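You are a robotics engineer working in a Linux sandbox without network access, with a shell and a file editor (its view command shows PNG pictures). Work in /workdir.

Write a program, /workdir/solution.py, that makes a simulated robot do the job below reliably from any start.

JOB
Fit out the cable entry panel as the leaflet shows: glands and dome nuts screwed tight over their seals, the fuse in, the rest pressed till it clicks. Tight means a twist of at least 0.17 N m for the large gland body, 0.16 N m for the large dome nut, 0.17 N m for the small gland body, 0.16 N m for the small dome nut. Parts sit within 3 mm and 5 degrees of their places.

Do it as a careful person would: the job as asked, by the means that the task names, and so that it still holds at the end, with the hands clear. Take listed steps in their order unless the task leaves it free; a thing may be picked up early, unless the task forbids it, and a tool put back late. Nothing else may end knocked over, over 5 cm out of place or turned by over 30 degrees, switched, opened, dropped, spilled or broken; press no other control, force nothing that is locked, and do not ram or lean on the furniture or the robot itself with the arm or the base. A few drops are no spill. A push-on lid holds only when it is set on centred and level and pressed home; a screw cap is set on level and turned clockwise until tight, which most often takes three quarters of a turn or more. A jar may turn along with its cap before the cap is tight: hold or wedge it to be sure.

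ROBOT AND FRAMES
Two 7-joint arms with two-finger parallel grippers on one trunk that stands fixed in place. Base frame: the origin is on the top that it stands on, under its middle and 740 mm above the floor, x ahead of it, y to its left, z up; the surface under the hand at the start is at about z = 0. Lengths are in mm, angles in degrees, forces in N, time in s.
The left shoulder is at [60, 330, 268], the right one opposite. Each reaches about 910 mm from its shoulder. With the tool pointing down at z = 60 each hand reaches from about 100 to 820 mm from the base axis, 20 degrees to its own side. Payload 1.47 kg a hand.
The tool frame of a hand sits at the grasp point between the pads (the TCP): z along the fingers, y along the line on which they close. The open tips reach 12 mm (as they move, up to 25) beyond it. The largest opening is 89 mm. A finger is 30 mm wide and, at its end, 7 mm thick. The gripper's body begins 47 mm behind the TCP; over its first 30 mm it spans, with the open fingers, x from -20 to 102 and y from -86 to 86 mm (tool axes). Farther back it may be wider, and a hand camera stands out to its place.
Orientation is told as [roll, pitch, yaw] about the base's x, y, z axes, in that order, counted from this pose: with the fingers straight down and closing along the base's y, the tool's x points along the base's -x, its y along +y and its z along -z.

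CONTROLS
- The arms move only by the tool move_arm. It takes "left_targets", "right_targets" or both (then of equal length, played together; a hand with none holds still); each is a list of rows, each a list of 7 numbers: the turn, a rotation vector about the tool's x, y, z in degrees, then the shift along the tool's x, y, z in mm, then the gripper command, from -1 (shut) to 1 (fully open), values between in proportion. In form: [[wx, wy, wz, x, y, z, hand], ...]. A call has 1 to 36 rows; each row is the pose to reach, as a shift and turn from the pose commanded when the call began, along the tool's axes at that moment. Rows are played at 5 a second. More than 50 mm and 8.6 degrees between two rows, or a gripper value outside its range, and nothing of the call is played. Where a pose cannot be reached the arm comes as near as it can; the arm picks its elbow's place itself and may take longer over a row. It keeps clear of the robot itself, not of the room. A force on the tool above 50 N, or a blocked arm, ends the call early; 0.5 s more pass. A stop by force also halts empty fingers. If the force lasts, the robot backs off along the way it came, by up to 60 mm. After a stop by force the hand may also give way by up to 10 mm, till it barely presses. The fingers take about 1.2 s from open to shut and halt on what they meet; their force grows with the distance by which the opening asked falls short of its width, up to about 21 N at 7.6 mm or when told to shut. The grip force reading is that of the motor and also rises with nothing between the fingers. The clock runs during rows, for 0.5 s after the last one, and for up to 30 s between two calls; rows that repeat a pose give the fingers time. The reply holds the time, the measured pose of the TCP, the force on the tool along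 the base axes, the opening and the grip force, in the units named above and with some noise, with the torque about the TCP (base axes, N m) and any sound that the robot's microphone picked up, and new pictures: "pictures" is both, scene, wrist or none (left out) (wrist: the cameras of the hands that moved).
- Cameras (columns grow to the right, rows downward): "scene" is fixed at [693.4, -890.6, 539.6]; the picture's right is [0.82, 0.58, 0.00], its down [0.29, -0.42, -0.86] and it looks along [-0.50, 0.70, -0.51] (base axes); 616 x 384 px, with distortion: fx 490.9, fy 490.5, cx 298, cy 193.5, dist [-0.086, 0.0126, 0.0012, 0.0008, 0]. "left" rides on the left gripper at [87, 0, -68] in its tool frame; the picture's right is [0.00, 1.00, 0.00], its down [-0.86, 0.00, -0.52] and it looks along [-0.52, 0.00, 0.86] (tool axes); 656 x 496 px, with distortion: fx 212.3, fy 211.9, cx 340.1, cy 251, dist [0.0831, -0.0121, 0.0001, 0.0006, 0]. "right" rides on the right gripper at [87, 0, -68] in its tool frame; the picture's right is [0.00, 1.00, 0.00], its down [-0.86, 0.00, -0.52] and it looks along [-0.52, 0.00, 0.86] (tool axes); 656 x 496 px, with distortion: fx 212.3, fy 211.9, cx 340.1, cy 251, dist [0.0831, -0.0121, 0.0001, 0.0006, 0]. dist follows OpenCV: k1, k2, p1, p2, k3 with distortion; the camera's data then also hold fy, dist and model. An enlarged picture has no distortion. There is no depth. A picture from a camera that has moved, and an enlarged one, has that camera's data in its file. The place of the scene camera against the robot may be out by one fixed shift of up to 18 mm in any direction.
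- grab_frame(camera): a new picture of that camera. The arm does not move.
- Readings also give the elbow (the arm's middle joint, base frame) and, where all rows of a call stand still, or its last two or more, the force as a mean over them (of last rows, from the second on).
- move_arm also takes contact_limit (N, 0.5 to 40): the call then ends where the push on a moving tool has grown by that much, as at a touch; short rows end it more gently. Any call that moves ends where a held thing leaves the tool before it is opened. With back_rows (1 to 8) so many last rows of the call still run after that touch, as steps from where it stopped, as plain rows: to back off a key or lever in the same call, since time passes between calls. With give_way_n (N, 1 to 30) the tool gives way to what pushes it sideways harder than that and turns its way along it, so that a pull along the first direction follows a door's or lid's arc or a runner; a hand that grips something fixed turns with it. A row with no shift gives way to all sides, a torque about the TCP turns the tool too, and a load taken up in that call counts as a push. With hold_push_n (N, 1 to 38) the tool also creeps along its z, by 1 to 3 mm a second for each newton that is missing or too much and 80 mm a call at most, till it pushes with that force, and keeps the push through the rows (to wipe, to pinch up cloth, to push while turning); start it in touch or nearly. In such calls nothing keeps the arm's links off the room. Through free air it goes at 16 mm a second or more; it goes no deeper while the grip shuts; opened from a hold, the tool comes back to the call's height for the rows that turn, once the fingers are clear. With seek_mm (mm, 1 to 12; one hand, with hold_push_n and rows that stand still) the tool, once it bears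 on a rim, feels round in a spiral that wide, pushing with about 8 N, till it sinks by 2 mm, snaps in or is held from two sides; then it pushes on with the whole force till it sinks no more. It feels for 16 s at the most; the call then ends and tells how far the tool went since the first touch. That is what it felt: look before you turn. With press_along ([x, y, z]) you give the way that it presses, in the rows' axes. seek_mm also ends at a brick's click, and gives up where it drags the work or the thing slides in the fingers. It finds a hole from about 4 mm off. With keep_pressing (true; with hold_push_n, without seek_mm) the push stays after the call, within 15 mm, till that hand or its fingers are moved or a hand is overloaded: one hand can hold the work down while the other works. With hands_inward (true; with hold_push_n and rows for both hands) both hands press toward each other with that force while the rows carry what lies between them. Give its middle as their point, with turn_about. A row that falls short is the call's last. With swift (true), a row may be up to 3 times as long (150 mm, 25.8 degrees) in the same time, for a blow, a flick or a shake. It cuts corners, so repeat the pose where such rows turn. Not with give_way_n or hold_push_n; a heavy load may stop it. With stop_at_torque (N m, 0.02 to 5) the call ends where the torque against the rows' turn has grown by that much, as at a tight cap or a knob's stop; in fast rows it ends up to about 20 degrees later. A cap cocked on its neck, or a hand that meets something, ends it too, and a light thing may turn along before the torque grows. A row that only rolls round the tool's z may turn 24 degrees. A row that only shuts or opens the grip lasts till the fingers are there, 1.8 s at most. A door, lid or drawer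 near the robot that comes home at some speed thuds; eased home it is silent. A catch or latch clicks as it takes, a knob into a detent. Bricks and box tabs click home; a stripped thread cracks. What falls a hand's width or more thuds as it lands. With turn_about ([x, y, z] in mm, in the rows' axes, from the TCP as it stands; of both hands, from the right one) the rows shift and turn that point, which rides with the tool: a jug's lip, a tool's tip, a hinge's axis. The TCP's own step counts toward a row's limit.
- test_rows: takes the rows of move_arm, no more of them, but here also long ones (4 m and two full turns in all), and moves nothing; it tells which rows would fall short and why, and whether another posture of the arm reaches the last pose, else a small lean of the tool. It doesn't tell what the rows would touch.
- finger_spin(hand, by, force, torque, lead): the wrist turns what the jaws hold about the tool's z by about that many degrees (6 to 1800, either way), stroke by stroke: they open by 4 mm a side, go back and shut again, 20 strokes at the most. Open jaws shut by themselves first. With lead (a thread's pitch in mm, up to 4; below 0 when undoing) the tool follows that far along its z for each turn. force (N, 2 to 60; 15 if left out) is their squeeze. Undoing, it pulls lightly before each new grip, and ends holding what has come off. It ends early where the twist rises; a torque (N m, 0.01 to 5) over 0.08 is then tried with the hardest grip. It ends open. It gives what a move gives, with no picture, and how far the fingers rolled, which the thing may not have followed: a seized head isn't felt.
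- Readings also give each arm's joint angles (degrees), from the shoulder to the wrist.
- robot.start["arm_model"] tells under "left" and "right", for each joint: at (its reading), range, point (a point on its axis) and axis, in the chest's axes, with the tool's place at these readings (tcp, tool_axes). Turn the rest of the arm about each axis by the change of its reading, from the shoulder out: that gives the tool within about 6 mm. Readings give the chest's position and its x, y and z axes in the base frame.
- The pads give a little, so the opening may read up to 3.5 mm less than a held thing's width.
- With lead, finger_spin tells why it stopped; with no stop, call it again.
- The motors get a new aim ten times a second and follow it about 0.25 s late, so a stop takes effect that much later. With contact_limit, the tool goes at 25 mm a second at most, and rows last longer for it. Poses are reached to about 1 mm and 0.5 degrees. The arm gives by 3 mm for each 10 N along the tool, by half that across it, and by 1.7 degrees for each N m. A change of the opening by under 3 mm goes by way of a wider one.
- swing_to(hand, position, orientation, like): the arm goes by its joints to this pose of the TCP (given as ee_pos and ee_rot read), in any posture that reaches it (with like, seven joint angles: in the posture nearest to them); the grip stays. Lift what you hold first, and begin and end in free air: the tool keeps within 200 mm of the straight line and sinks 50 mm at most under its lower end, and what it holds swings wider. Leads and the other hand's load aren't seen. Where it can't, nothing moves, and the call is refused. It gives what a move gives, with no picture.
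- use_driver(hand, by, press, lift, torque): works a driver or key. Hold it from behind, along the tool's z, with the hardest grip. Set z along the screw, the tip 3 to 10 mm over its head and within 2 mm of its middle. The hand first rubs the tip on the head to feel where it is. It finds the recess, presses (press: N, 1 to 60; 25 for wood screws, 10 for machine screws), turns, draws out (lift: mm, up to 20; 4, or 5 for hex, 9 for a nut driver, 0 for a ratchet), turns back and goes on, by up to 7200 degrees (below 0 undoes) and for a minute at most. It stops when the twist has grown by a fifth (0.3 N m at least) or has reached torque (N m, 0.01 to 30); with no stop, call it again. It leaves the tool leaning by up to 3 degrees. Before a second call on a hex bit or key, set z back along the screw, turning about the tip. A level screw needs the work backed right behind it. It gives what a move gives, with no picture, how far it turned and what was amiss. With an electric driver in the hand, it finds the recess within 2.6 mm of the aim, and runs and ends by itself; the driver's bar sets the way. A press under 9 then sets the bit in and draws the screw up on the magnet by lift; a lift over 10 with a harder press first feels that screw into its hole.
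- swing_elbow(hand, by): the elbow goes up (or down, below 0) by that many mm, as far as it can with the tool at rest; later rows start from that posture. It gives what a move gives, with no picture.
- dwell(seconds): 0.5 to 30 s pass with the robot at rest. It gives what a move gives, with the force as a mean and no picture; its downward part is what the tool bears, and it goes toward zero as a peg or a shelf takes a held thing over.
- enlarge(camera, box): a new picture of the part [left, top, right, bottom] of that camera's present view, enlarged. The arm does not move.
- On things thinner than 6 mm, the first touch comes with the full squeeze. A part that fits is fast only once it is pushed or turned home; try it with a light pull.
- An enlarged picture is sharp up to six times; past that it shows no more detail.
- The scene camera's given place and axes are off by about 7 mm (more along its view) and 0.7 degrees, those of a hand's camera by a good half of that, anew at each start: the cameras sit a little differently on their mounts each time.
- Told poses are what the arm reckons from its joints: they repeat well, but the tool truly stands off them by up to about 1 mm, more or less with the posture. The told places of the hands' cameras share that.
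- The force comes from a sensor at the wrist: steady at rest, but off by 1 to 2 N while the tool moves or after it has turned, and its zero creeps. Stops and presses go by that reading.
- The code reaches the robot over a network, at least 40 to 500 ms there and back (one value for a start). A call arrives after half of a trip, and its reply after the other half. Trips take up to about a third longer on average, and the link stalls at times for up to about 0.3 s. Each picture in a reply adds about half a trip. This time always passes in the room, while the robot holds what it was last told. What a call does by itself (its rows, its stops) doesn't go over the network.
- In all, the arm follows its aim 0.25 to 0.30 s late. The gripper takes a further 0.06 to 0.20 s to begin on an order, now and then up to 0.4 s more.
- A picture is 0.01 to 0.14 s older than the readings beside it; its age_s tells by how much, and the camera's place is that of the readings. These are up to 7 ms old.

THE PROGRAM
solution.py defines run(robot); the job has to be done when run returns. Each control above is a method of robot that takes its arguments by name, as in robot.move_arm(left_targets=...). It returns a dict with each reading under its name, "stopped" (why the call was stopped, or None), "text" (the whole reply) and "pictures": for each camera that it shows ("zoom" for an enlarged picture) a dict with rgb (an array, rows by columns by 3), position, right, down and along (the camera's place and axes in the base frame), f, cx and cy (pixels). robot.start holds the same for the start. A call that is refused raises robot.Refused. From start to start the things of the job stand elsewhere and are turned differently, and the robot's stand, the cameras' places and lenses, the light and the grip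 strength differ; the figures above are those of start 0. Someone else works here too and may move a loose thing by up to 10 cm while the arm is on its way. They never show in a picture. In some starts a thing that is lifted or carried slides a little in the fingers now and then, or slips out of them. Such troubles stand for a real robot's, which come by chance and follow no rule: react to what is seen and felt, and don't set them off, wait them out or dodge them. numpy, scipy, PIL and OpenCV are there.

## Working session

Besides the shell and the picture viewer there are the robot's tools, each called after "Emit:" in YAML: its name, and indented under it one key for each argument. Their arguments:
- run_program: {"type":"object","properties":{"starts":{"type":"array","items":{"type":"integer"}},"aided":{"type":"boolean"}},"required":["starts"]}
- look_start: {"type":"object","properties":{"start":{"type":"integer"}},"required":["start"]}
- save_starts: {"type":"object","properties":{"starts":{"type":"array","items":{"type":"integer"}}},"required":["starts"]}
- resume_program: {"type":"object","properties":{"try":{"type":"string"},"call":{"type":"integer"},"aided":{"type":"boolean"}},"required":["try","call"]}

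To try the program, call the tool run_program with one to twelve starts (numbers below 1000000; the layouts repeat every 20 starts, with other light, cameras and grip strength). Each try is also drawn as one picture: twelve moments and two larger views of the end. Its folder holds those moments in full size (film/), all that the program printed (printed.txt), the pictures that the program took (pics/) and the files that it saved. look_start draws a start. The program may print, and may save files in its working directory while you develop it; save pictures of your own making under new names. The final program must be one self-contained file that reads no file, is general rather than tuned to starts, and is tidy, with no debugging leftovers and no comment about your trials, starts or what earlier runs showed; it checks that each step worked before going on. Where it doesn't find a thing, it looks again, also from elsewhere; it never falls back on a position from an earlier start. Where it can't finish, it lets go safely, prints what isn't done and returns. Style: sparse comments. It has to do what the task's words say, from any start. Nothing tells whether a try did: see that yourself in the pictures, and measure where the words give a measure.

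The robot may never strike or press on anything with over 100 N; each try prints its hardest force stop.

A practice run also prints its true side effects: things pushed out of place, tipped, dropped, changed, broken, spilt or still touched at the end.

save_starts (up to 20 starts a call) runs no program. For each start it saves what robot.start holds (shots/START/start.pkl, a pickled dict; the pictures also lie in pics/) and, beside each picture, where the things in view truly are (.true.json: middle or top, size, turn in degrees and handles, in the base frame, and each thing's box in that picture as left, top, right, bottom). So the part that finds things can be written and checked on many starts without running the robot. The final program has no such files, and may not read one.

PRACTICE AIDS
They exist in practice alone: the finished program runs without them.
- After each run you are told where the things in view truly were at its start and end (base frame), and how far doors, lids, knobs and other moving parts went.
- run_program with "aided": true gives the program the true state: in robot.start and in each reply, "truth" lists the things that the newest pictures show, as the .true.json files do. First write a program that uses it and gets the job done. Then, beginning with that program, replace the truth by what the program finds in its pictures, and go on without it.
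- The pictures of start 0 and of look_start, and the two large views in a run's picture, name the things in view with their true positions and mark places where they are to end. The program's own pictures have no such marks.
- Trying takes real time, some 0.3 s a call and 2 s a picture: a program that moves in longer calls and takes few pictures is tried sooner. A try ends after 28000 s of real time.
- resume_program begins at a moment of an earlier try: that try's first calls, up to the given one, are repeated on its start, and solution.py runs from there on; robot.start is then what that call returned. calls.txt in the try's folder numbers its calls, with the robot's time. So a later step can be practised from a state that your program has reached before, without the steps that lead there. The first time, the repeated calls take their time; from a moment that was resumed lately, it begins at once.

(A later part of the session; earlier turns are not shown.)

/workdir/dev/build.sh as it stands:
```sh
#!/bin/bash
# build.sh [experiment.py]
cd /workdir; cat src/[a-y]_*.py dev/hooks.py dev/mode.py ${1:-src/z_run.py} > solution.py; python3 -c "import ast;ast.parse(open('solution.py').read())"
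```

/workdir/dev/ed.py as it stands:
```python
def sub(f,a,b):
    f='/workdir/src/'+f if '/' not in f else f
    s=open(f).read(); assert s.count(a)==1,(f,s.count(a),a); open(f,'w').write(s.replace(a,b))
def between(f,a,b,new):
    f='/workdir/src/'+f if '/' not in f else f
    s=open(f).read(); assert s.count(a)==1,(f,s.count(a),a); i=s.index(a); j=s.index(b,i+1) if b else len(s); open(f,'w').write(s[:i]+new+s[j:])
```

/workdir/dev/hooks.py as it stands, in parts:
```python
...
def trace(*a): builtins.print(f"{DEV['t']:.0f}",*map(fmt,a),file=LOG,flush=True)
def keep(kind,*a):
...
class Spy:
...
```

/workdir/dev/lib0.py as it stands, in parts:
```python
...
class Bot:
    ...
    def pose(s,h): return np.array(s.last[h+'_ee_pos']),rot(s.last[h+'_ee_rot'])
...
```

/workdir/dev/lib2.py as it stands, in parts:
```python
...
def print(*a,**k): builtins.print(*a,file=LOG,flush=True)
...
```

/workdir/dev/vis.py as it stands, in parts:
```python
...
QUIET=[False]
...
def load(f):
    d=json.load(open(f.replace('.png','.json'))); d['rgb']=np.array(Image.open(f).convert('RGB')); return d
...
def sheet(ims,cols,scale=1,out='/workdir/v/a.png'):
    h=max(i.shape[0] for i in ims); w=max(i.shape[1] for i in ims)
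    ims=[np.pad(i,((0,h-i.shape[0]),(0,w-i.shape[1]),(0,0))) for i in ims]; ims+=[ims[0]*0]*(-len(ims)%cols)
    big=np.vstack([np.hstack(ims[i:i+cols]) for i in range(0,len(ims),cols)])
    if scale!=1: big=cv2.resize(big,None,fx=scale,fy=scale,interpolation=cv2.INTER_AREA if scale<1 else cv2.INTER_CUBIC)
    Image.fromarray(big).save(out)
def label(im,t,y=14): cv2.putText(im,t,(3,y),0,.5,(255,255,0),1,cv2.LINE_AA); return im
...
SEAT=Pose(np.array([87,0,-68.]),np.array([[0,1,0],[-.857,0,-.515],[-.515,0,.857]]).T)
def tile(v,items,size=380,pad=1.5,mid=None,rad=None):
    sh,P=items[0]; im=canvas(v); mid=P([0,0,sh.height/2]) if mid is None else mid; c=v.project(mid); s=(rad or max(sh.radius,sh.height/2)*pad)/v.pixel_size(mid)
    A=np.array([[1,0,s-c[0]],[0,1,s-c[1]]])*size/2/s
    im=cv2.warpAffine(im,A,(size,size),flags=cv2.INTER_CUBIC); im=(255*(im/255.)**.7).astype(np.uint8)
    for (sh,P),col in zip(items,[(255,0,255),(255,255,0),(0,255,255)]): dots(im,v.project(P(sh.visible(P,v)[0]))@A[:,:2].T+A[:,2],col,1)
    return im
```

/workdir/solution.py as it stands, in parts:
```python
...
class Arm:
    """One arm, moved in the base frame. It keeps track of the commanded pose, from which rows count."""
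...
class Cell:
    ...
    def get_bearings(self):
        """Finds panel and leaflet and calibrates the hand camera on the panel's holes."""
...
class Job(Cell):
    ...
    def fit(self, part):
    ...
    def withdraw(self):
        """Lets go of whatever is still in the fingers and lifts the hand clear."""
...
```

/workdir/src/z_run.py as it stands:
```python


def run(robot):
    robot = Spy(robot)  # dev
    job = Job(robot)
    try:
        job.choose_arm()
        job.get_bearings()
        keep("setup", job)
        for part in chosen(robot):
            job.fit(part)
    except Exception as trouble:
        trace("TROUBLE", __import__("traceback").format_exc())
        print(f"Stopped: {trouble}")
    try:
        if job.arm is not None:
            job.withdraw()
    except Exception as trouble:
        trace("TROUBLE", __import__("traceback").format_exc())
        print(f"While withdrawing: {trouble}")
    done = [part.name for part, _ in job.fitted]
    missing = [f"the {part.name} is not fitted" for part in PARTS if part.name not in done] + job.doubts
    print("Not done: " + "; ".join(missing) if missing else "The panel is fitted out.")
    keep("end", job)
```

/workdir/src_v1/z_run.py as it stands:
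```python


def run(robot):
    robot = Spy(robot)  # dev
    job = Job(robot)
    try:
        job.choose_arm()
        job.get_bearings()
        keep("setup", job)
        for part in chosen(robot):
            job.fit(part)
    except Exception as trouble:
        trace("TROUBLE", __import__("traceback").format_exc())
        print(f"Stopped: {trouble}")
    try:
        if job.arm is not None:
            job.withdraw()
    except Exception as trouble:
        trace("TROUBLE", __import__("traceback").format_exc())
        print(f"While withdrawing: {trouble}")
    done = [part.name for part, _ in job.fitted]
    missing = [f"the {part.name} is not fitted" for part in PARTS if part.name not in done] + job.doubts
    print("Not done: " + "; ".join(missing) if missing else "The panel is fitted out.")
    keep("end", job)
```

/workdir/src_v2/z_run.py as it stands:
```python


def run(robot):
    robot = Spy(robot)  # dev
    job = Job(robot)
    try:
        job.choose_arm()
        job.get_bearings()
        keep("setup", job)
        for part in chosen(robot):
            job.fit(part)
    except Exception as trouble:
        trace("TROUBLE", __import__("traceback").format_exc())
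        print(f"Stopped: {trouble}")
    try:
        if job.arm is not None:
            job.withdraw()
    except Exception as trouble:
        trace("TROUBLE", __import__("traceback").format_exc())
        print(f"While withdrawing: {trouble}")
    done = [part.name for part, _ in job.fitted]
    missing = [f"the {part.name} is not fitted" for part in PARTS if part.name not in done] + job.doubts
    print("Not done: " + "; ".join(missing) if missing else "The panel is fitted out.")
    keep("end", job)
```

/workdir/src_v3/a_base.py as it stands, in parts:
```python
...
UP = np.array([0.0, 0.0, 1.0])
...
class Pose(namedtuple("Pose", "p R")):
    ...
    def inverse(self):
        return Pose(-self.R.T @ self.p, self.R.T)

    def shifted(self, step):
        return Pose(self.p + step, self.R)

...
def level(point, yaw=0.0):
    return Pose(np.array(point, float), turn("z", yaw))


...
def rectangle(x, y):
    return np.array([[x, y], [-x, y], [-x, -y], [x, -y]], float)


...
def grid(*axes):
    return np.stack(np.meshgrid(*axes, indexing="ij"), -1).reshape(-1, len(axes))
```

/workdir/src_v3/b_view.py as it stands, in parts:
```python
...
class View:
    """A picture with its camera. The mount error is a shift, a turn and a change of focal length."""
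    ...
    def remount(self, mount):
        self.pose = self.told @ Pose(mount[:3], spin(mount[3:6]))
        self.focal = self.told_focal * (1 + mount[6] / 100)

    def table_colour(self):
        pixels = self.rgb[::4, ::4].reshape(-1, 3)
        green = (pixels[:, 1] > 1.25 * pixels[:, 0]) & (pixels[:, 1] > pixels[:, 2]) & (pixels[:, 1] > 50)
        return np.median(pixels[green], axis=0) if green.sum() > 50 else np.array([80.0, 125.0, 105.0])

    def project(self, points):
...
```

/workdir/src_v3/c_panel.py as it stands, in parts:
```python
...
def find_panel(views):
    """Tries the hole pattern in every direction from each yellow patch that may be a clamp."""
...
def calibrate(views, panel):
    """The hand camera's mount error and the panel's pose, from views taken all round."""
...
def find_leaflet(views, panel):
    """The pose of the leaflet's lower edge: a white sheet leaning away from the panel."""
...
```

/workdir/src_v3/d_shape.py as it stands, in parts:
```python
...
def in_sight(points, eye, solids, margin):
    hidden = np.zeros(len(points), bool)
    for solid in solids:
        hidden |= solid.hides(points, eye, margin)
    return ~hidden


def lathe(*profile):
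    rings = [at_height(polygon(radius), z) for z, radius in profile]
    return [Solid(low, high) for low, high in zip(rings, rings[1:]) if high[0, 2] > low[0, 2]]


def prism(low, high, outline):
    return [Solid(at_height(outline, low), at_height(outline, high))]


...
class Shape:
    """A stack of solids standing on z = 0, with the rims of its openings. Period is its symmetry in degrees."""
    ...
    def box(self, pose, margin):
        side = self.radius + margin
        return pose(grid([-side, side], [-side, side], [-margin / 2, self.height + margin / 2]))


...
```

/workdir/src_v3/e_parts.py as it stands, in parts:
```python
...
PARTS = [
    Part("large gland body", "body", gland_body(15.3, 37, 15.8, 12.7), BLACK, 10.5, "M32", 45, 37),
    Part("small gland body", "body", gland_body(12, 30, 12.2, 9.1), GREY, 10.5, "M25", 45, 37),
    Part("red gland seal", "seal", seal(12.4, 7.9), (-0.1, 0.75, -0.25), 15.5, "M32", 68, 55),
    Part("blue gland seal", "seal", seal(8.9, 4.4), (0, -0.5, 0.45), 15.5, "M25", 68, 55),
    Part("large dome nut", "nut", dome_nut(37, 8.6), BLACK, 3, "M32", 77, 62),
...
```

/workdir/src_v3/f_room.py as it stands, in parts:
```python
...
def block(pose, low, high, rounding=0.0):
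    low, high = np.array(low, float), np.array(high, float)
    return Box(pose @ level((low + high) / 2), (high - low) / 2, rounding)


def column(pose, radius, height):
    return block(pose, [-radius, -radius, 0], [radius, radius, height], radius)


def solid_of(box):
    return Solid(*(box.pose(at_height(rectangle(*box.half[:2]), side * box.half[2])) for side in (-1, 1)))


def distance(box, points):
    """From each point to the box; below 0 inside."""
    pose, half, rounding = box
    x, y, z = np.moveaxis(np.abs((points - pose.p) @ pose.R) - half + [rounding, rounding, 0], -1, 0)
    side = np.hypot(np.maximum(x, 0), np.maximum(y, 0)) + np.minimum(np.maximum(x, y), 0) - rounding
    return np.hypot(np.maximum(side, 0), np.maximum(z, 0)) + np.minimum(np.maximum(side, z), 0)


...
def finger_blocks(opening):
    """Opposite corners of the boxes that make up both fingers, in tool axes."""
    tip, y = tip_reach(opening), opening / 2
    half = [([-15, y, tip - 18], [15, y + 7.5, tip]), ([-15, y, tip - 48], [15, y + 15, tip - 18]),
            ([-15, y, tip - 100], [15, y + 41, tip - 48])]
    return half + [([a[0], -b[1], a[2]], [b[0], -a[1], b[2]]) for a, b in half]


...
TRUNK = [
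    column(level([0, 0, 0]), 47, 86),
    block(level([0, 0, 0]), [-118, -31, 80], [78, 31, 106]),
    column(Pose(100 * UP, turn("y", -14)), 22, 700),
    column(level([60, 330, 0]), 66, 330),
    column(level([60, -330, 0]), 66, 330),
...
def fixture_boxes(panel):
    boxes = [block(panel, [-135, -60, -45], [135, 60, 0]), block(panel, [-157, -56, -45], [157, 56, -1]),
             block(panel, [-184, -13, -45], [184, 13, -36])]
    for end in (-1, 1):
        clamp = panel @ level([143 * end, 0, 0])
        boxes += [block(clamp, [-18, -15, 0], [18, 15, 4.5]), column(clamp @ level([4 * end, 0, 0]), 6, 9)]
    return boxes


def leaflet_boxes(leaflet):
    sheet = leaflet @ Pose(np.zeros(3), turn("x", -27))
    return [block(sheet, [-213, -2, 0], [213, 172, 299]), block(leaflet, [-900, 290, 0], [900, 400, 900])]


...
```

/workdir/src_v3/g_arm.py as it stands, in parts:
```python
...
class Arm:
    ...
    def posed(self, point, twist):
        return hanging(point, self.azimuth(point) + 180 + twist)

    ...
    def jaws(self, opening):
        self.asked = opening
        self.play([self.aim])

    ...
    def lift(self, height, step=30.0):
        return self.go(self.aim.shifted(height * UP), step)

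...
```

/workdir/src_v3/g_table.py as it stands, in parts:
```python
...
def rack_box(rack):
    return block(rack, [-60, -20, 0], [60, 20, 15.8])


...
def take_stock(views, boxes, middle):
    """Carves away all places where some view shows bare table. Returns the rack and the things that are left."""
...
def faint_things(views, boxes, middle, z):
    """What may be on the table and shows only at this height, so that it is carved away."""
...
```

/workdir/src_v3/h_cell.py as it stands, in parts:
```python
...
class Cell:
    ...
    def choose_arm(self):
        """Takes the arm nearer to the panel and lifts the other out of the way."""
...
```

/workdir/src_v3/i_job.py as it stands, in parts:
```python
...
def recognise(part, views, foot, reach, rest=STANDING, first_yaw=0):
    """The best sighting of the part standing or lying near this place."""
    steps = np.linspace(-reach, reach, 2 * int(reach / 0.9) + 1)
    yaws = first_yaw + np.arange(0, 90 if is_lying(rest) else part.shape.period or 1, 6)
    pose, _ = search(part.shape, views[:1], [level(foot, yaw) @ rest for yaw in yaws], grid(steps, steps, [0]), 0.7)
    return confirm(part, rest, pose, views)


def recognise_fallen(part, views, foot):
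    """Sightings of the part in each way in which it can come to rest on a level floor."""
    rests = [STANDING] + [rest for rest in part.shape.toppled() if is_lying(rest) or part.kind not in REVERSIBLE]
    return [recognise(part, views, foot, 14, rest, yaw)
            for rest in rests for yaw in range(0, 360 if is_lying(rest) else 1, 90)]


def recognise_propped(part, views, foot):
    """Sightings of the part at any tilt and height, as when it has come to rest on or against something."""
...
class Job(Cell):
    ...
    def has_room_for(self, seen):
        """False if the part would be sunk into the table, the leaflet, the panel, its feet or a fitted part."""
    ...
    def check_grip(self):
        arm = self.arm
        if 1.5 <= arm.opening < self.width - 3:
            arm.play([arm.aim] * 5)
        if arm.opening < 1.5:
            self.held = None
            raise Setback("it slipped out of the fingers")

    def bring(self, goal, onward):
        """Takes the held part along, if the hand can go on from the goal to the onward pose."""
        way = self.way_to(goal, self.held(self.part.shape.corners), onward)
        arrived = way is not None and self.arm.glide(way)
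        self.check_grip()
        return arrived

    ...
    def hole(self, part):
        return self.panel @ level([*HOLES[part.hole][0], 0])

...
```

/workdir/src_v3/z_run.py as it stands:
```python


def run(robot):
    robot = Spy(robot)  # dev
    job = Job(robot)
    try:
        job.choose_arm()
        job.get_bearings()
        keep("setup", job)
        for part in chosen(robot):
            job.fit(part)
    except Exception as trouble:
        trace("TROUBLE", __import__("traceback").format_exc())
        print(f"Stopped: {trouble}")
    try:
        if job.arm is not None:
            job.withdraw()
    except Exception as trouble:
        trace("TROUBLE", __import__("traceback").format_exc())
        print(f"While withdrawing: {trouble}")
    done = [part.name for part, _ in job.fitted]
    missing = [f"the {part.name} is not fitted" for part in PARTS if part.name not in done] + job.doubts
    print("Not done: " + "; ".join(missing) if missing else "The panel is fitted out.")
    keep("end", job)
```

```bash
cd /workdir; cat > dev/t61.py <<'E'
from vis import *
P='/workdir/runs/041_start398/pics/'
mount,panel,table,leaflet=pickle.load(open('/workdir/dev/s398.pkl','rb')); panel,leaflet=Pose(*panel),Pose(*leaflet)
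job=Job(None); job.panel,job.leaflet=panel,leaflet
for p in PARTS[:5]: job.fitted.append((p,level(np.r_[job.hole(p).p[:2],p.seat])))
part=PARTS[5]
def V(n):
    v=View(load(P+f'{n}_zoom.png'),mount,table)
    hand=v.told@SEAT.inverse(); v.fingers=[block(hand,*c) for c in finger_blocks(0)]
    v.screens=[solid_of(b) for b in v.fingers+fixture_boxes(panel.shifted(-.6*UP))[:2]]
    return v
foot=np.array([215,-28,0.])
vs=[V(n) for n in (374,378,381,385,388)]
def show(s): print(round(s.rest.tilt), 'sup %.2f w %.2f'%(s.support,s.weight), panel.inverse()(s.pose(part.shape.middle)).round(1), 'room',job.has_room_for(s), [round(distance(b,s.pose(part.shape.surface)).min(),1) for b in fixture_boxes(panel)])
st=recognise(part,vs[:1],foot,14); show(st)
for s in sorted([recognise(part,vs[:2],foot,14)]+recognise_fallen(part,vs[:2],foot),key=lambda s:-s.weight)[:3]: show(s)
S=sorted(recognise_propped(part,vs[1:],foot),key=lambda s:-s.weight)
for s in S[:8]: show(s)
ims=[]
for v in vs:
    im=tile(v,[(part.shape,S[0].pose),(Shape(prism(0,9,rectangle(184,13))),panel.shifted(-45*UP))],pad=2.4); ims.append(im)
sheet(ims,3)
E
cd dev; python3 t61.py
```

```text
0 sup 0.52 w 5.19 [-178.5   20.6  -35. ] room False [np.float64(26.5), np.float64(4.5), np.float64(-3.9), np.float64(25.4), np.float64(32.0), np.float64(288.5), np.float64(305.2)]
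180 sup 0.27 w 0.93 [-178.2   20.3  -34.6] room False [np.float64(26.7), np.float64(4.7), np.float64(-4.2), np.float64(24.8), np.float64(28.6), np.float64(288.0), np.float64(304.8)]
0 sup 0.20 w 0.06 [-178.6   20.4  -34.1] room False [np.float64(26.6), np.float64(4.6), np.float64(-4.5), np.float64(24.6), np.float64(31.3), np.float64(288.5), np.float64(305.2)]
0 sup 0.20 w 0.06 [-178.6   20.4  -34.1] room False [np.float64(26.6), np.float64(4.6), np.float64(-4.5), np.float64(24.6), np.float64(31.3), np.float64(288.5), np.float64(305.2)]
8 sup 0.71 w 8.79 [-178.3   19.9  -31.4] room False [np.float64(26.4), np.float64(4.4), np.float64(-3.4), np.float64(21.4), np.float64(28.8), np.float64(288.7), np.float64(305.5)]
8 sup 0.71 w 8.68 [-178.3   19.9  -31.4] room False [np.float64(26.3), np.float64(4.3), np.float64(-3.4), np.float64(21.4), np.float64(28.8), np.float64(288.6), np.float64(305.4)]
8 sup 0.71 w 8.66 [-178.3   19.9  -31.4] room False [np.float64(26.3), np.float64(4.3), np.float64(-3.4), np.float64(21.4), np.float64(28.8), np.float64(288.6), np.float64(305.4)]
8 sup 0.70 w 8.58 [-178.2   20.   -31.4] room False [np.float64(25.9), np.float64(3.9), np.float64(-3.4), np.float64(21.3), np.float64(28.7), np.float64(288.3), np.float64(305.0)]
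8 sup 0.70 w 8.57 [-178.2   20.   -31.4] room False [np.float64(25.9), np.float64(3.9), np.float64(-3.5), np.float64(21.3), np.float64(28.7), np.float64(288.2), np.float64(305.0)]
8 sup 0.70 w 8.56 [-178.3   19.9  -31.4] room False [np.float64(26.0), np.float64(4.0), np.float64(-3.4), np.float64(21.3), np.float64(28.7), np.float64(288.4), np.float64(305.1)]
8 sup 0.65 w 7.75 [-178.5   19.8  -31.5] room False [np.float64(26.7), np.float64(4.7), np.float64(-3.5), np.float64(21.5), np.float64(28.9), np.float64(288.9), np.float64(305.7)]
8 sup 0.64 w 7.62 [-178.2   20.   -31.3] room False [np.float64(26.0), np.float64(4.0), np.float64(-3.6), np.float64(21.2), np.float64(28.7), np.float64(288.1), np.float64(304.4)]
```

View /workdir/v/a.png

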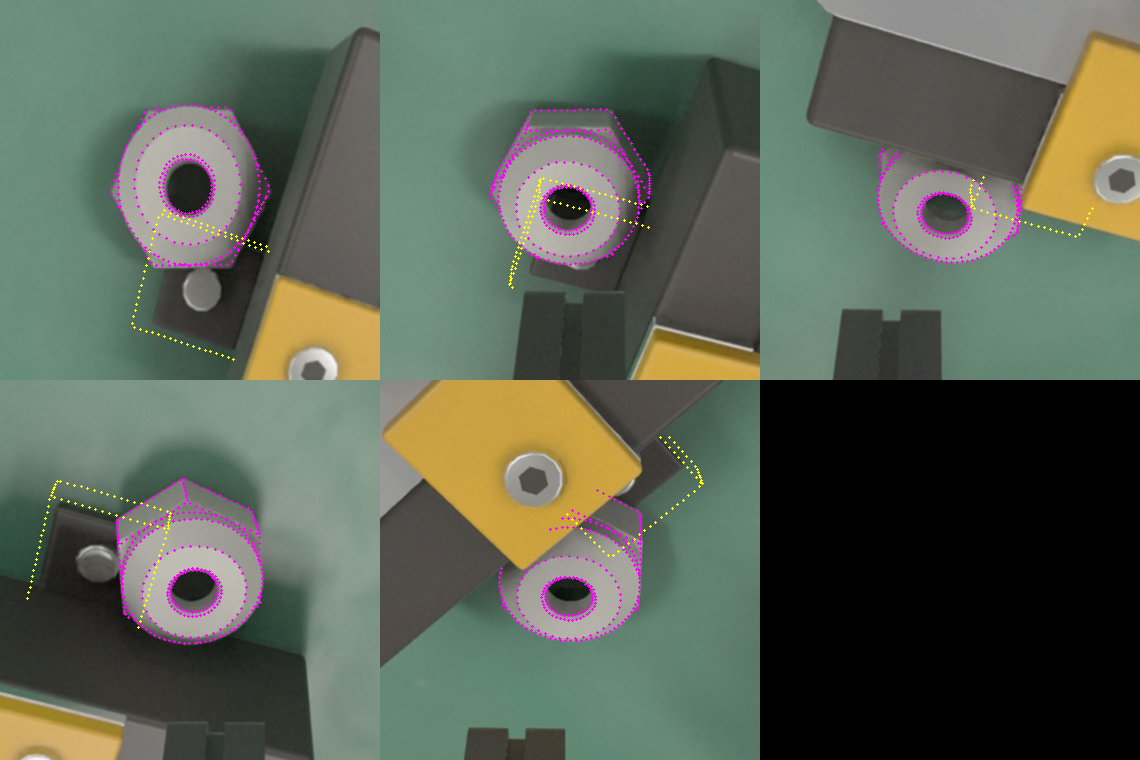

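```bash
cd /workdir; cat > dev/t62.py <<'E'
from vis import *
P='/workdir/runs/041_start398/pics/'
mount,panel,table,leaflet=pickle.load(open('/workdir/dev/s398.pkl','rb')); panel,leaflet=Pose(*panel),Pose(*leaflet)
base=panel.shifted(-45*UP)
fs=sorted(glob.glob(P+'*_zoom.png'))
out={1:[],-1:[]}
for f in fs:
    v=View(load(f),mount,table)
    v.screens=[solid_of(b) for b in fixture_boxes(panel.shifted(-.6*UP))[:2]]
    hand=v.told@SEAT.inverse(); v.screens+=[solid_of(block(hand,*c)) for c in finger_blocks(0)]
    for e in (1,-1):
        pts=base(grid([e*162,e*182],[-11,11],[3]))
        uv=v.project(pts)
        if np.isfinite(uv).all() and (uv>5).all() and (uv<v.size-5).all() and in_sight(pts,v.pose.p,v.screens,0).all(): out[e].append((f[-12:-9],v))
print({e:[n for n,_ in out[e]] for e in out})
ims=[]
for e in out:
    for n,v in out[e][:6]:
        tab=Shape(prism(0,4,rectangle(12,11))); bolt=Shape(lathe((4,5),(7,5)))
        ims.append(label(tile(v,[(tab,base@level([e*169,0,0])),(bolt,base@level([e*170,0,0]))],size=300,pad=1.5),n))
sheet(ims,4)
E
cd dev; python3 t62.py
```

```text
{1: ['556', '672'], -1: ['374', '385', '412', '427', '437', '444', '447', '457', '579', '582', '593']}
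```

View /workdir/v/a.png

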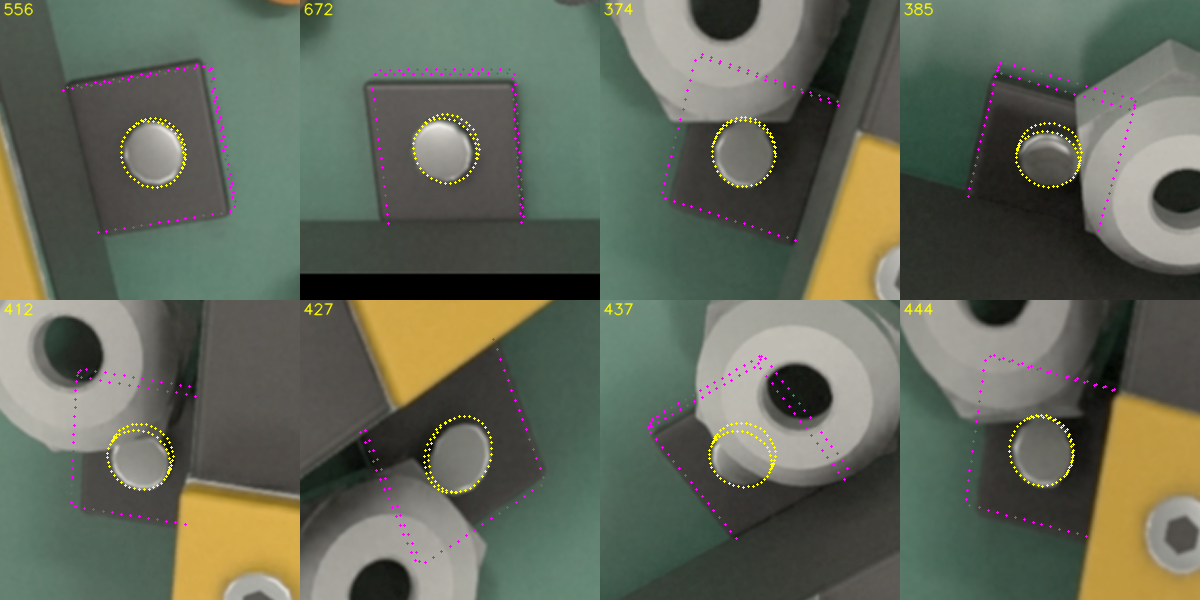

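```bash
cd /workdir
cd dev; python3 - <<'E'
from ed import *
sub('f_room.py','''block(panel, [-184, -13, -45], [184, 13, -36])]''','''block(panel, [-181.5, -12, -45], [181.5, 12, -40.5])]''')
sub('f_room.py','''column(clamp @ level([4 * end, 0, 0]), 6, 9)]
''','''column(clamp @ level([4 * end, 0, 0]), 6, 9),
                  column(panel @ level([170 * end, 0, -45]), 5.5, 7.5)]
''')
E
diff ../src_v3/f_room.py ../src/f_room.py; python3 t61.py
cat > t63.py <<'E'
from vis import *
import vis, multiprocessing as mp
QUIET[0]=True
new=fixture_boxes
def old(panel):
    boxes = [block(panel, [-135, -60, -45], [135, 60, 0]), block(panel, [-157, -56, -45], [157, 56, -1]), block(panel, [-184, -13, -45], [184, 13, -36])]
    for end in (-1, 1):
        clamp = panel @ level([143 * end, 0, 0])
        boxes += [block(clamp, [-18, -15, 0], [18, 15, 4.5]), column(clamp @ level([4 * end, 0, 0]), 6, 9)]
    return boxes
def one(d):
    fs=sorted(glob.glob(d+'/pics/*.png'))
    first=[f for f in fs if f.endswith(('_right.png','_left.png')) and '/000_' not in f][:4]
    near=[f for f in fs if f.endswith('_zoom.png')][:4]
    views=[View(load(f)) for f in first]
    table=np.median([v.table_colour() for v in views],axis=0)
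    for v in views: v.table=table
    panel=find_panel(views); mount,panel,sup=calibrate(views,panel)
    mount,panel,sup=calibrate(views+[View(load(f),mount,table) for f in near],panel)
    leaflet=find_leaflet(views,panel)
    for v in views:
        v.remount(mount); v.fingers=[block(v.told@SEAT.inverse(),*c) for c in finger_blocks(0)]
    res=[]
    for fb in (old,new):
        boxes=TRUNK+fb(panel)+leaflet_boxes(leaflet)
        rack,things=take_stock(views,boxes,panel.p)
        faint=faint_things(views,boxes+[t.box() for t in things]+[rack_box(rack)],panel.p,3)
        res.append((things,faint))
    (a,fa),(b,fb)=res
    gap=max([min(np.linalg.norm(t.foot-u.foot) for u in b) for t in a]+[min(np.linalg.norm(t.foot-u.foot) for u in a) for t in b])
    loc=lambda ts:[tuple(panel.inverse()(t.foot)[:2].round().astype(int).tolist()) for t in ts if abs(panel.inverse()(t.foot)[1])<30]
    return d[-3:],len(a),len(b),round(float(gap),1),loc(fa),loc(fb)
with mp.Pool(4) as p:
    for r in p.imap(one,sorted(glob.glob('/workdir/runs/04[01]_start*'))): print(r)
E
OMP_NUM_THREADS=1 timeout 550 python3 t63.py
```

```text
71c71
<              block(panel, [-184, -13, -45], [184, 13, -36])]
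---
>              block(panel, [-181.5, -12, -45], [181.5, 12, -40.5])]
74c74,75
<         boxes += [block(clamp, [-18, -15, 0], [18, 15, 4.5]), column(clamp @ level([4 * end, 0, 0]), 6, 9)]
---
>         boxes += [block(clamp, [-18, -15, 0], [18, 15, 4.5]), column(clamp @ level([4 * end, 0, 0]), 6, 9),
>                   column(panel @ level([170 * end, 0, -45]), 5.5, 7.5)]
0 sup 0.52 w 5.19 [-178.5   20.6  -35. ] room False [np.float64(26.5), np.float64(4.5), np.float64(-2.2), np.float64(25.4), np.float64(32.0), np.float64(1.4), np.float64(288.5), np.float64(305.2), np.float64(326.9)]
180 sup 0.27 w 0.93 [-178.2   20.3  -34.6] room False [np.float64(26.7), np.float64(4.7), np.float64(-2.1), np.float64(24.8), np.float64(28.6), np.float64(1.3), np.float64(288.0), np.float64(304.8), np.float64(327.2)]
0 sup 0.20 w 0.06 [-178.6   20.4  -34.1] room True [np.float64(26.6), np.float64(4.6), np.float64(-1.6), np.float64(24.6), np.float64(31.3), np.float64(1.3), np.float64(288.5), np.float64(305.2), np.float64(327.0)]
0 sup 0.20 w 0.06 [-178.6   20.4  -34.1] room True [np.float64(26.6), np.float64(4.6), np.float64(-1.6), np.float64(24.6), np.float64(31.3), np.float64(1.3), np.float64(288.5), np.float64(305.2), np.float64(327.0)]
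8 sup 0.71 w 8.79 [-178.3   19.9  -31.4] room True [np.float64(26.4), np.float64(4.4), np.float64(0.8), np.float64(21.4), np.float64(28.8), np.float64(-0.1), np.float64(288.7), np.float64(305.5), np.float64(326.7)]
8 sup 0.71 w 8.68 [-178.3   19.9  -31.4] room True [np.float64(26.3), np.float64(4.3), np.float64(0.8), np.float64(21.4), np.float64(28.8), np.float64(-0.2), np.float64(288.6), np.float64(305.4), np.float64(326.7)]
8 sup 0.71 w 8.66 [-178.3   19.9  -31.4] room True [np.float64(26.3), np.float64(4.3), np.float64(0.8), np.float64(21.4), np.float64(28.8), np.float64(-0.2), np.float64(288.6), np.float64(305.4), np.float64(326.7)]
8 sup 0.70 w 8.58 [-178.2   20.   -31.4] room True [np.float64(25.9), np.float64(3.9), np.float64(1.0), np.float64(21.3), np.float64(28.7), np.float64(-0.3), np.float64(288.3), np.float64(305.0), np.float64(326.3)]
8 sup 0.70 w 8.57 [-178.2   20.   -31.4] room True [np.float64(25.9), np.float64(3.9), np.float64(1.0), np.float64(21.3), np.float64(28.7), np.float64(-0.3), np.float64(288.2), np.float64(305.0), np.float64(326.2)]
8 sup 0.70 w 8.56 [-178.3   19.9  -31.4] room True [np.float64(26.0), np.float64(4.0), np.float64(1.0), np.float64(21.3), np.float64(28.7), np.float64(-0.3), np.float64(288.4), np.float64(305.1), np.float64(326.4)]
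8 sup 0.65 w 7.75 [-178.5   19.8  -31.5] room True [np.float64(26.7), np.float64(4.7), np.float64(0.6), np.float64(21.5), np.float64(28.9), np.float64(-0.2), np.float64(288.9), np.float64(305.7), np.float64(327.1)]
8 sup 0.64 w 7.62 [-178.2   20.   -31.3] room True [np.float64(26.0), np.float64(4.0), np.float64(0.8), np.float64(21.2), np.float64(28.7), np.float64(-1.5), np.float64(288.1), np.float64(304.4), np.float64(325.8)]
('369', 13, 13, 0.0, [], [])
('379', 12, 12, 0.0, [], [])
('380', 12, 12, 1.8, [], [])
('381', 14, 14, 0.4, [], [])
('382', 12, 12, 0.0, [], [])
('386', 12, 12, 0.1, [], [])
('388', 12, 12, 0.7, [], [])
('393', 13, 13, 0.0, [], [])
('394', 15, 15, 0.0, [], [])
('395', 12, 12, 0.0, [], [])
('396', 14, 14, 0.0, [], [])
('397', 15, 15, 0.0, [(-180, -26)], [(-179, -26)])
('398', 12, 12, 0.0, [], [])
('399', 18, 18, 0.0, [], [])
('400', 13, 13, 1.9, [], [])
('401', 13, 13, 0.1, [], [])
('402', 12, 12, 0.0, [], [])
('403', 18, 18, 0.0, [], [])
('404', 13, 13, 0.0, [], [])
('405', 13, 13, 0.0, [], [])
('406', 20, 20, 0.1, [], [])
```

```bash
cd /workdir; cat dev/hooks.py dev/mode.py; ls dev/x*.py; cat dev/x7.py | head -30
```

```text
# ---- dev hooks
import pickle, builtins, time
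LOG=open('log.txt','w'); DEV={'t':0,'truth':{},'n':0,'data':[]}
def fmt(x):
    if isinstance(x,Arm):
        a=x; ex=[l[:130] for l in DEV.get('text','').split('\n') if not l.startswith(('left_','right_','t:','chest','left joints','right joints','stopped','stops so'))]
        return f"p{fmt(a.pose.p)} e{fmt(a.pose.p-a.aim.p)} yaw{a.pose.yaw%360:.1f} F{fmt(a.force)} M{a.moment[2]:.2f} o{a.opening} q2 {a.joints[1]} q3 {a.joints[2]} q7 {a.joints[6]} {a.stopped[:18]+a.stopped[28:90]} {ex or ''}"
    if isinstance(x,Pose): return f"<{fmt(x.p)} y{wrap(x.yaw):.1f} t{min(x.tilt,180-x.tilt):.1f}>"
    if isinstance(x,(np.ndarray,np.floating,float)): return str(np.round(np.asarray(x,float),2).tolist()).replace(', ',',')
    if isinstance(x,(list,tuple)): return '['+','.join(fmt(v) for v in x)+']'
    if isinstance(x,dict): return '{'+','.join(f'{k}:{fmt(v)}' for k,v in x.items())+'}' if x else ''
    return str(x)
def trace(*a): builtins.print(f"{DEV['t']:.0f}",*map(fmt,a),file=LOG,flush=True)
def keep(kind,*a):
    if kind=='reply':
        r=a[1]; DEV['t']=r['t']; DEV['text']=r['text']
        for t in r.get('truth') or []: DEV['truth'][t['name']]=t
    if kind=='picture':
        DEV['n']+=1; DEV['last']=dict(a[1],position=a[2].told.p); DEV['arm']=a[0]; DEV['view']=a[2]
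    if kind=='case':
        pickle.dump(dict(zip(('tag','name','extra'),a),picture=DEV['last'],mount=DEV['arm'].mount,table=DEV['arm'].lens.table,hand=tuple(DEV['view'].hand),opening=DEV['arm'].opening,truth=DEV['truth'].get(a[1]),t=DEV['t']),open('cases.pkl','ab'))
    if kind=='setup':
        c=a[0]; arm=c.arm
        pickle.dump(dict(mount=arm.mount,panel=tuple(c.panel),leaflet=tuple(c.leaflet),truth=dict(DEV['truth']),side=arm.side,table=arm.lens.table,opening=0),open('setup.pkl','wb'))
    if kind=='fitted' and a[1].kind in('body','nut') and DEV['truth']:
        a[0].arm.picture(); trace(' YAWS',{n[:9]:t['yaw'] for n,t in DEV['truth'].items() if 'body' in n or 'nut' in n})
    if kind=='end' and 'END' in globals(): END(a[0])
def truth(part,pose):
    t=DEV['truth'].get(part.name)
    if not t or DEV.get('seen',{}).get(part.name)!=DEV['n']: return ''
    h=t['size'][2]; e=pose([0,0,h/2])-t['centre']
    return f"TRUTH e{fmt(e)} foot{t['foot_top_z'][0]} yaw{t['yaw']} eyaw{wrap(pose.yaw-t['yaw'],part.shape.period or 1e-9):.1f} tilt{t['tilt']}"
class Spy:
    def __init__(s,r): s.r=r; s.start=r.start; s.Refused=r.Refused
    def __getattr__(s,n):
        f=getattr(s.r,n)
        def g(**k):
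            r=f(**k)
            for t in r.get('truth') or []: DEV['truth'][t['name']]=t; DEV.setdefault('seen',{})[t['name']]=DEV['n']+(n in('enlarge','grab_frame'))
            if n=='test_rows' and 'fall short' in r['text']: trace('   test:',r['text'][:150])
            return r
        return g
def chosen(robot):
    return PARTS
dev/x1.py
dev/x10.py
dev/x11.py
dev/x2.py
dev/x3.py
dev/x4.py
dev/x5.py
dev/x6.py
dev/x7.py
dev/x8.py
dev/x9.py
dev/x_data.py
dev/x_survey.py
dev/x_thread.py

def run(robot):
    """After a finished try: light pull on the cap, back-off torque of the nuts, then of the bodies."""
    robot = Spy(robot); side = 'left'
    robot.start = dict(robot.start, pictures=robot.grab_frame(camera=side)['pictures'])
    arm = Arm(robot, side)
    def over(p, yaw, period):
        yaw = arm.aim.yaw + wrap(yaw - arm.aim.yaw, period)
        arm.go(hanging(np.r_[arm.aim.p[:2], 140], arm.aim.yaw)); arm.go(hanging(np.r_[p[:2], 140], yaw)); arm.go(hanging(p, yaw), 10)
    arm.jaws(27); over(np.array([249.4, 192.3, 57 + 4.5 + tip_reach(15.8)]), arm.aim.yaw, 60)
    arm.jaws(0); arm.play([arm.aim] * 3); rest = arm.force
    for k in range(3):
        arm.play([arm.aim.shifted(1.1 * UP)] * 4); print('cap pull', fmt(arm.force - rest), arm.opening, arm.pops)
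        if abs(arm.force[2] - rest[2]) > 4: break
    arm.play([arm.aim.shifted(-1.1 * (k + 1) * UP)] * 3); arm.jaws(27)
    for name, p, yaw, width in (('large nut', [354.3, 261.0], -129, 37), ('small nut', [307.2, 213.7], 27, 30)):
        arm.lift(40); arm.jaws(width + 11); over(np.r_[p, 62 + 3 + tip_reach(width)], yaw, 60)
        arm.play([arm.aim] * 3); rest = arm.moment[2]; arm.jaws(0); out = []
        for k in range(14):
            arm.roll(-1.2, rest=2); out.append(arm.moment[2] - rest)
        arm.jaws(width + 11); arm.picture()
        print(name, fmt(np.array(out)), {n[:9]: t['yaw'] for n, t in DEV['truth'].items() if 'body' in n or 'nut' in n})
    arm.lift(60)
```

```bash
cd /workdir; cat > dev/x12.py <<'E'

def run(robot):
    """Resumes 041_start398 after the slip."""
    global calibrate
    robot = Spy(robot); side = 'right'
    robot.start = dict(robot.start, pictures=robot.grab_frame(camera=side)['pictures'])
    job = Job(robot); job.arm = Arm(robot, side)
    real = calibrate
    def lenient(views, panel):
        mount, panel, support = real(views, panel); return mount, panel, 1.0
    calibrate = lenient
    job.get_bearings()
    for p in PARTS[:5]: job.fitted.append((p, level(np.r_[job.hole(p).p[:2], p.seat])))
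    job.things = [t for t in job.things if np.linalg.norm(t.foot - [215, -28, 0]) > 40]
    find = job.find
    def first(part, afresh):
        job.find = find; return find(part, True)
    job.find = first
    try: job.fit(PARTS[5]); print('fitted')
    except Exception as e:
        trace("TROUBLE", __import__("traceback").format_exc()); print('FAIL', e)
    job.withdraw()
E
dev/build.sh dev/x12.py
```

```text
(no output)
```

Emit:
resume_program:
  try: "041_start398"
  call: 315
  aided: true

```text
start 398: the program ran to its end; ended at 792 s after 131 calls; force stops 0; side effects: none; picture: runs/042_start398/film.png
truly, at the start (base frame, mm): red gland seal middle [285.0, 86.0, 11.0], turned -74.0 degrees; fuse middle [519.0, -166.0, 20.0], turned -52.0 degrees; large gland body middle [80.0, -140.0, 16.0], turned -45.0 degrees; large dome nut middle [300.0, -25.0, 11.0], turned 13.0 degrees; small gland body middle [100.0, -22.0, 16.0], turned -67.0 degrees; small dome nut middle [116.0, 49.0, 11.0], turned -43.0 degrees; mains inlet middle [455.0, -340.0, 14.0], turned -35.0 degrees; green indicator middle [544.0, -198.0, 22.0], turned -52.0 degrees; white grommet middle [417.0, -402.0, 9.0], turned -78.0 degrees; fuse holder middle [494.0, -135.0, 20.0], turned -52.0 degrees; fuse cap middle [484.0, -289.0, 7.0], turned -67.0 degrees; leaflet middle [485.0, 137.0, 133.0], turned -34.0 degrees; parts block middle [519.0, -166.0, 8.0], turned -52.0 degrees
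truly, at the end (base frame, mm): red gland seal middle [269.0, -105.0, 66.0], turned -100.0 degrees; blue gland seal middle [317.0, -153.0, 66.0], turned -96.0 degrees; fuse middle [519.0, -166.0, 20.0], turned -52.0 degrees; large gland body middle [269.0, -105.0, 53.0], turned -133.0 degrees; large dome nut middle [269.0, -105.0, 72.0], turned -71.0 degrees; small gland body middle [317.0, -153.0, 53.0], turned -84.0 degrees; small dome nut middle [317.0, -153.0, 72.0], turned 29.0 degrees; mains inlet middle [455.0, -340.0, 14.0], turned -35.0 degrees; green indicator middle [544.0, -198.0, 22.0], turned -52.0 degrees; white grommet middle [417.0, -402.0, 9.0], turned -78.0 degrees; fuse holder middle [494.0, -135.0, 20.0], turned -52.0 degrees; fuse cap middle [484.0, -289.0, 7.0], turned -67.0 degrees; parts block middle [519.0, -166.0, 8.0], turned -52.0 degrees; leaflet middle [485.0, 137.0, 133.0], turned -34.0 degrees
fitted
```

```bash
cd /workdir; grep -v "   move\|way to\|test:" runs/042_start398/log.txt | cut -c1-260 | head -50
```

```text
549 panel [336.83,-163.18,-47.0] 0.82
549 calibration [4.19,2.89,-7.23,-0.23,0.33,-0.59,-0.05,326.95,-167.7,-45.03] 0.82
549 leaflet [431.62,59.51,-34.28] 0.74
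556    elbow [3.1,-18.2,34.2,148.9,13.7,47.3,124.4]
568 calibration [4.13,1.4,-8.38,-0.43,0.35,-0.57,0.28,326.63,-168.0,-45.03] 0.77
568 rack <[518.63,-166.0,0.0] y129.0 t0.0> 0.9
568 ===== small dome nut
592 rack <[518.63,-166.0,0.0] y129.0 t0.0> 0.91
592 stock 8 [[[224.0,-24.0,0.0],0.0],[[207.0,-20.0,0.0],0.0]]
600  examine [207.17,-20.19,0.0] small dome nut 0.51 TRUTH e[0.28,1.17,-2.38] foot-1.0 yaw32.0 eyaw4.1 tilt8
604  level [small dome nut,0,0.27,1.16,TRUTH e[0.1,0.82,-1.67] foot-1.0 yaw32.0 eyaw1.7 tilt8]
617    elbow [43.3,-19.3,20.5,153.7,9.5,44.7,141.2]
627  level4 0.18 -0.29
627  propped [small dome nut,9,0.65,7.98,TRUTH e[-0.18,0.02,0.49] foot-1.0 yaw32.0 eyaw0.9 tilt8]
665  grip [<[201.32,-23.15,30.48] y157.9 t15.0>,-202.11,33.09,43.09,-15.0] -87.39 [31.0,-7.8,41.4,154.6,-17.8,33.5,109.3]
665  low 0.72 [0.16,0.05,0.35] TRUTH e[-0.01,0.07,0.84] foot-1.0 yaw32.0 eyaw0.5 tilt8
672 ===== small dome nut
678  set down <[152.61,47.83,29.99] y-165.6 t15.0> -15.0 [0.79,-0.03,0.31] [33.8,10.2,43.5,147.3,-50.0,26.9,107.5]
683  examine [166.63,52.0,0.0] small dome nut 0.86 TRUTH e[0.01,0.48,0.24] foot0.0 yaw73.0 eyaw-0.4 tilt0
687    elbow [65.5,-18.2,20.3,143.5,7.4,54.0,66.0]
689  level [small dome nut,0,0.64,7.63,TRUTH e[0.08,0.42,-0.36] foot0.0 yaw73.0 eyaw-0.3 tilt0]
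698  grip [<[168.08,52.42,27.62] y-167.3 t0.0>,192.67,30.0,41.0,None] -61.55 [57.5,3.9,16.7,143.5,-2.3,33.1,63.5]
698  low 0.74 [0.43,-0.19,0.82] TRUTH e[0.51,0.23,0.46] foot0.0 yaw73.0 eyaw-0.5 tilt0
712  in hand 0.73 [-0.28,-0.01,-0.22] [-0.19,-0.28,0.16] TRUTH e[-0.17,-0.32,1.28] foot85.0 yaw-115.0 eyaw-0.6 tilt0
712  socket 0.4 [0.31,-0.36,0.0] [0.31,-0.36,-8.0]
717  inserted -0.02 0
724  inspect 0.7 <[316.42,-152.88,67.54] y4.5 t0.0> proud 5.54 TRUTH e[-0.58,0.12,1.04] foot67.0 yaw125.0 eyaw-0.5 tilt0
736  inspect 0.66 <[316.47,-152.99,65.95] y63.5 t0.0> proud 3.95 TRUTH e[-0.53,0.01,0.45] foot65.0 yaw-175.0 eyaw-1.5 tilt0
748  inspect 0.67 <[316.48,-152.95,64.79] y63.5 t0.0> proud 2.79 TRUTH e[-0.52,0.05,0.29] foot64.0 yaw-115.0 eyaw-1.5 tilt0
760  inspect 0.51 <[316.78,-153.3,62.65] y65.3 t0.0> proud 0.65 TRUTH e[-0.22,-0.3,0.15] foot63.0 yaw-55.0 eyaw0.3 tilt0
774  inspect 0.73 <[316.43,-152.7,62.89] y105.2 t0.0> proud 0.89 TRUTH e[-0.57,0.3,1.39] foot62.0 yaw46.0 eyaw-0.8 tilt0
790  YAWS {large gla:-133.0,large dom:-71.0,small gla:-84.0,small dom:29.0}
```

```bash
cd /workdir; cat dev/x6.py; cat dev/x9.py
```

```text
def run(robot):
    """Drops parts near fitted ones; threads are only started."""
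    robot = Spy(robot); job = Job(robot); job.choose_arm(); job.get_bearings(); keep('setup', job); arm = job.arm
    rng = np.random.default_rng(int(abs(arm.mount[0]) * 1e5))
    todo = {PARTS[k].name for k in rng.permutation(12)[:5]}
    carry, survey, make_out = job.carry, job.survey, job.make_out
    def quick_screw(part, pose):
        arm.lift(3); return level(pose.p, arm.pose.yaw)
    job.screw = quick_screw
    def bad_carry(part, poses):
        if part.name not in todo: return carry(part, poses)
        todo.discard(part.name)
        spots = [q.p for p, q in job.fitted] + [job.hole(part).p, job.panel([int(rng.choice([-128, 128])), 0, 0])]
        spot = spots[rng.integers(len(spots))] + level([0, 0, 0], rng.uniform(0, 360))([rng.uniform(6, 24), 0, 0])
        top = max([50] + [q.p[2] + p.shape.height for p, q in job.fitted if np.linalg.norm((q.p - spot)[:2]) < 70])
        for pose in poses:
            hand = Pose(np.r_[spot[:2], top + rng.uniform(6, 25)], pose.R) @ job.held.inverse()
            if job.bring(hand, hand): break
        arm.jaws(job.width + 30); arm.lift(50); arm.jaws(0); trace('FORCED', part.name); job.check_grip()
    def seen_survey(poses):
        n = DEV['n']; out = survey(poses)
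        t = DEV['truth'][job.part.name]; trace('NOW', job.part.name, t['centre'], t['tilt'], job.panel.inverse()(t['centre']).round(), 'seen' if DEV.get('seen', {}).get(job.part.name, 0) > n else 'unseen')
        return out
    def seen_make_out(thing, part, standing):
        pickle.dump(dict(t=DEV['t'], fitted=[(p.name, tuple(q)) for p, q in job.fitted], rack=job.rack and tuple(job.rack), things=[(o.foot, o.radius) for o in job.things if o is not thing]), open('states.pkl', 'ab'))
        return make_out(thing, part, standing)
    job.carry, job.survey, job.make_out = bad_carry, seen_survey, seen_make_out
    failed = set()
    for part in PARTS:
        if part.hole in failed or len(failed) > 1 or not todo: continue
        t0 = DEV['t']; forced = part.name in todo
        try: job.fit(part); trace('RESULT ok', part.name, forced, round(DEV['t'] - t0))
        except (Trouble, Setback, robot.Refused) as e:
            trace('RESULT FAIL', part.name, forced, e); failed.add(part.hole); print('FAIL', part.name, e)
            if job.held is not None: arm.jaws(60); job.held = None
            arm.lift(60)
    job.withdraw(); print(job.doubts)

def print(*a):
    if str(a[0]).startswith(('FAIL','[')): builtins.print(*a)
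def run(robot):
    robot = Spy(robot); job = Job(robot); job.choose_arm(); job.get_bearings(); keep('setup', job); arm = job.arm
    rng = np.random.default_rng(int(abs(arm.mount[0]) * 1e5))
    todo = {"fuse", "fuse holder", "green indicator"}
    carry, survey = job.carry, job.survey
    def bad_carry(part, poses):
        if part.name not in todo: return carry(part, poses)
        todo.discard(part.name)
        arm.lift(rng.uniform(16, 30)); arm.go(arm.aim.shifted(np.r_[rng.normal(0, 7, 2), 0])); arm.jaws(job.width + 14); arm.lift(30); arm.jaws(0); trace('FORCED', part.name)
        job.check_grip()
    def seen_survey(*poses):
        n = DEV['n']; out = survey(*poses)
        t = DEV['truth'][job.part.name]; trace('NOW', job.part.name, t['centre'], t['tilt'], 'rack', job.rack and job.rack.inverse()(t['centre']).round(), 'seen' if DEV.get('seen', {}).get(job.part.name, 0) > n else 'unseen')
        return out
    job.carry, job.survey = bad_carry, seen_survey
    def pop(name):
        part, seat = next(i for i in job.fitted if i[0].name == name); pops = arm.pops
        job.visit(part); arm.go(hanging(np.r_[seat.p[:2], 48 + tip_reach(job.width + 11)], arm.aim.yaw), 10); home = arm.aim
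        for limit in (3, 5, 8):
            if arm.pops == pops:
                arm.follow(arm.line(home @ level([0, 10, 0]), 0.7), contact_limit=limit); arm.go(home)
        arm.lift(45); trace('POPPED', name, arm.pops - pops)
    failed = set()
    for part in PARTS[6:]:
        if part.hole in failed: continue
        t0 = DEV['t']; forced = part.name in todo
        try:
            if part.name == 'white grommet': pop(['green indicator', 'mains inlet'][rng.integers(2)])
            if part.name == ['fuse', 'fuse cap'][int(abs(arm.mount[1]) * 1e5) % 2]: pop('fuse holder')
        except StopIteration: pass
        try: job.fit(part); trace('RESULT ok', part.name, forced, round(DEV['t'] - t0), arm.snaps, arm.pops)
        except (Trouble, Setback, robot.Refused) as e:
            trace('RESULT FAIL', part.name, forced, e); failed.add(part.hole); print('FAIL', part.name, e)
            job.withdraw()
    job.withdraw(); print(job.doubts)
```

```bash
cd /workdir; cat > dev/x13.py <<'E'

def print(*a):
    if str(a[0]).startswith(('FAIL','[')): builtins.print(*a)
class Success(Exception): pass
def run(robot):
    """Drops parts round the ends of the fixture; a part counts as recovered when it is held upright again."""
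    robot = Spy(robot); job = Job(robot); job.choose_arm(); job.get_bearings(); keep('setup', job); arm = job.arm
    rng = np.random.default_rng(int(abs(arm.mount[0]) * 1e5))
    order = [PARTS[k] for k in rng.permutation(12)[:5]]; todo = {p.name for p in order}
    survey, make_out = job.survey, job.make_out
    def place(part):
        if part.name not in todo: raise Success()
        todo.discard(part.name)
        for _ in range(8):
            spot = job.panel([rng.choice([-1, 1]) * rng.uniform(150, 190), rng.uniform(-40, 40), rng.uniform(22, 45)])
            if min(distance(t.box(), spot * [1, 1, 0] + 5 * UP) for t in job.things) < 12: continue
            hands = [arm.posed(spot - job.held.p[2] * -UP, twist) for twist in (0, 60, -60, 120, -120)]
            if any(job.bring(hand, hand) for hand in hands): break
        arm.jaws(job.width + 25); arm.lift(40); arm.jaws(0); trace('FORCED', part.name); job.check_grip()
    def seen_survey(*a):
        n = DEV['n']; out = survey(*a)
        t = DEV['truth'][job.part.name]; trace('NOW', job.part.name, t['centre'], t['tilt'], job.panel.inverse()(t['centre']).round(), 'seen' if DEV.get('seen', {}).get(job.part.name, 0) > n else 'unseen')
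        return out
    def seen_make_out(thing, part, standing):
        pickle.dump(dict(t=DEV['t'], fitted=[], rack=job.rack and tuple(job.rack), things=[(o.foot, o.radius) for o in job.things if o is not thing]), open('states.pkl', 'ab'))
        return make_out(thing, part, standing)
    job.place, job.survey, job.make_out = place, seen_survey, seen_make_out
    for part in order:
        t0 = DEV['t']
        if t0 > 1250: break
        try: job.fit(part); trace('RESULT odd', part.name)
        except Success: trace('RESULT ok', part.name, round(DEV['t'] - t0))
        except (Trouble, Setback, robot.Refused) as e:
            trace('RESULT FAIL', part.name, e); print('FAIL', part.name, e)
        try: job.withdraw()
        except Exception as e:
            trace('withdraw', e); arm.jaws(60); job.held = None
E
dev/build.sh dev/x13.py
```

```text
(no output)
```

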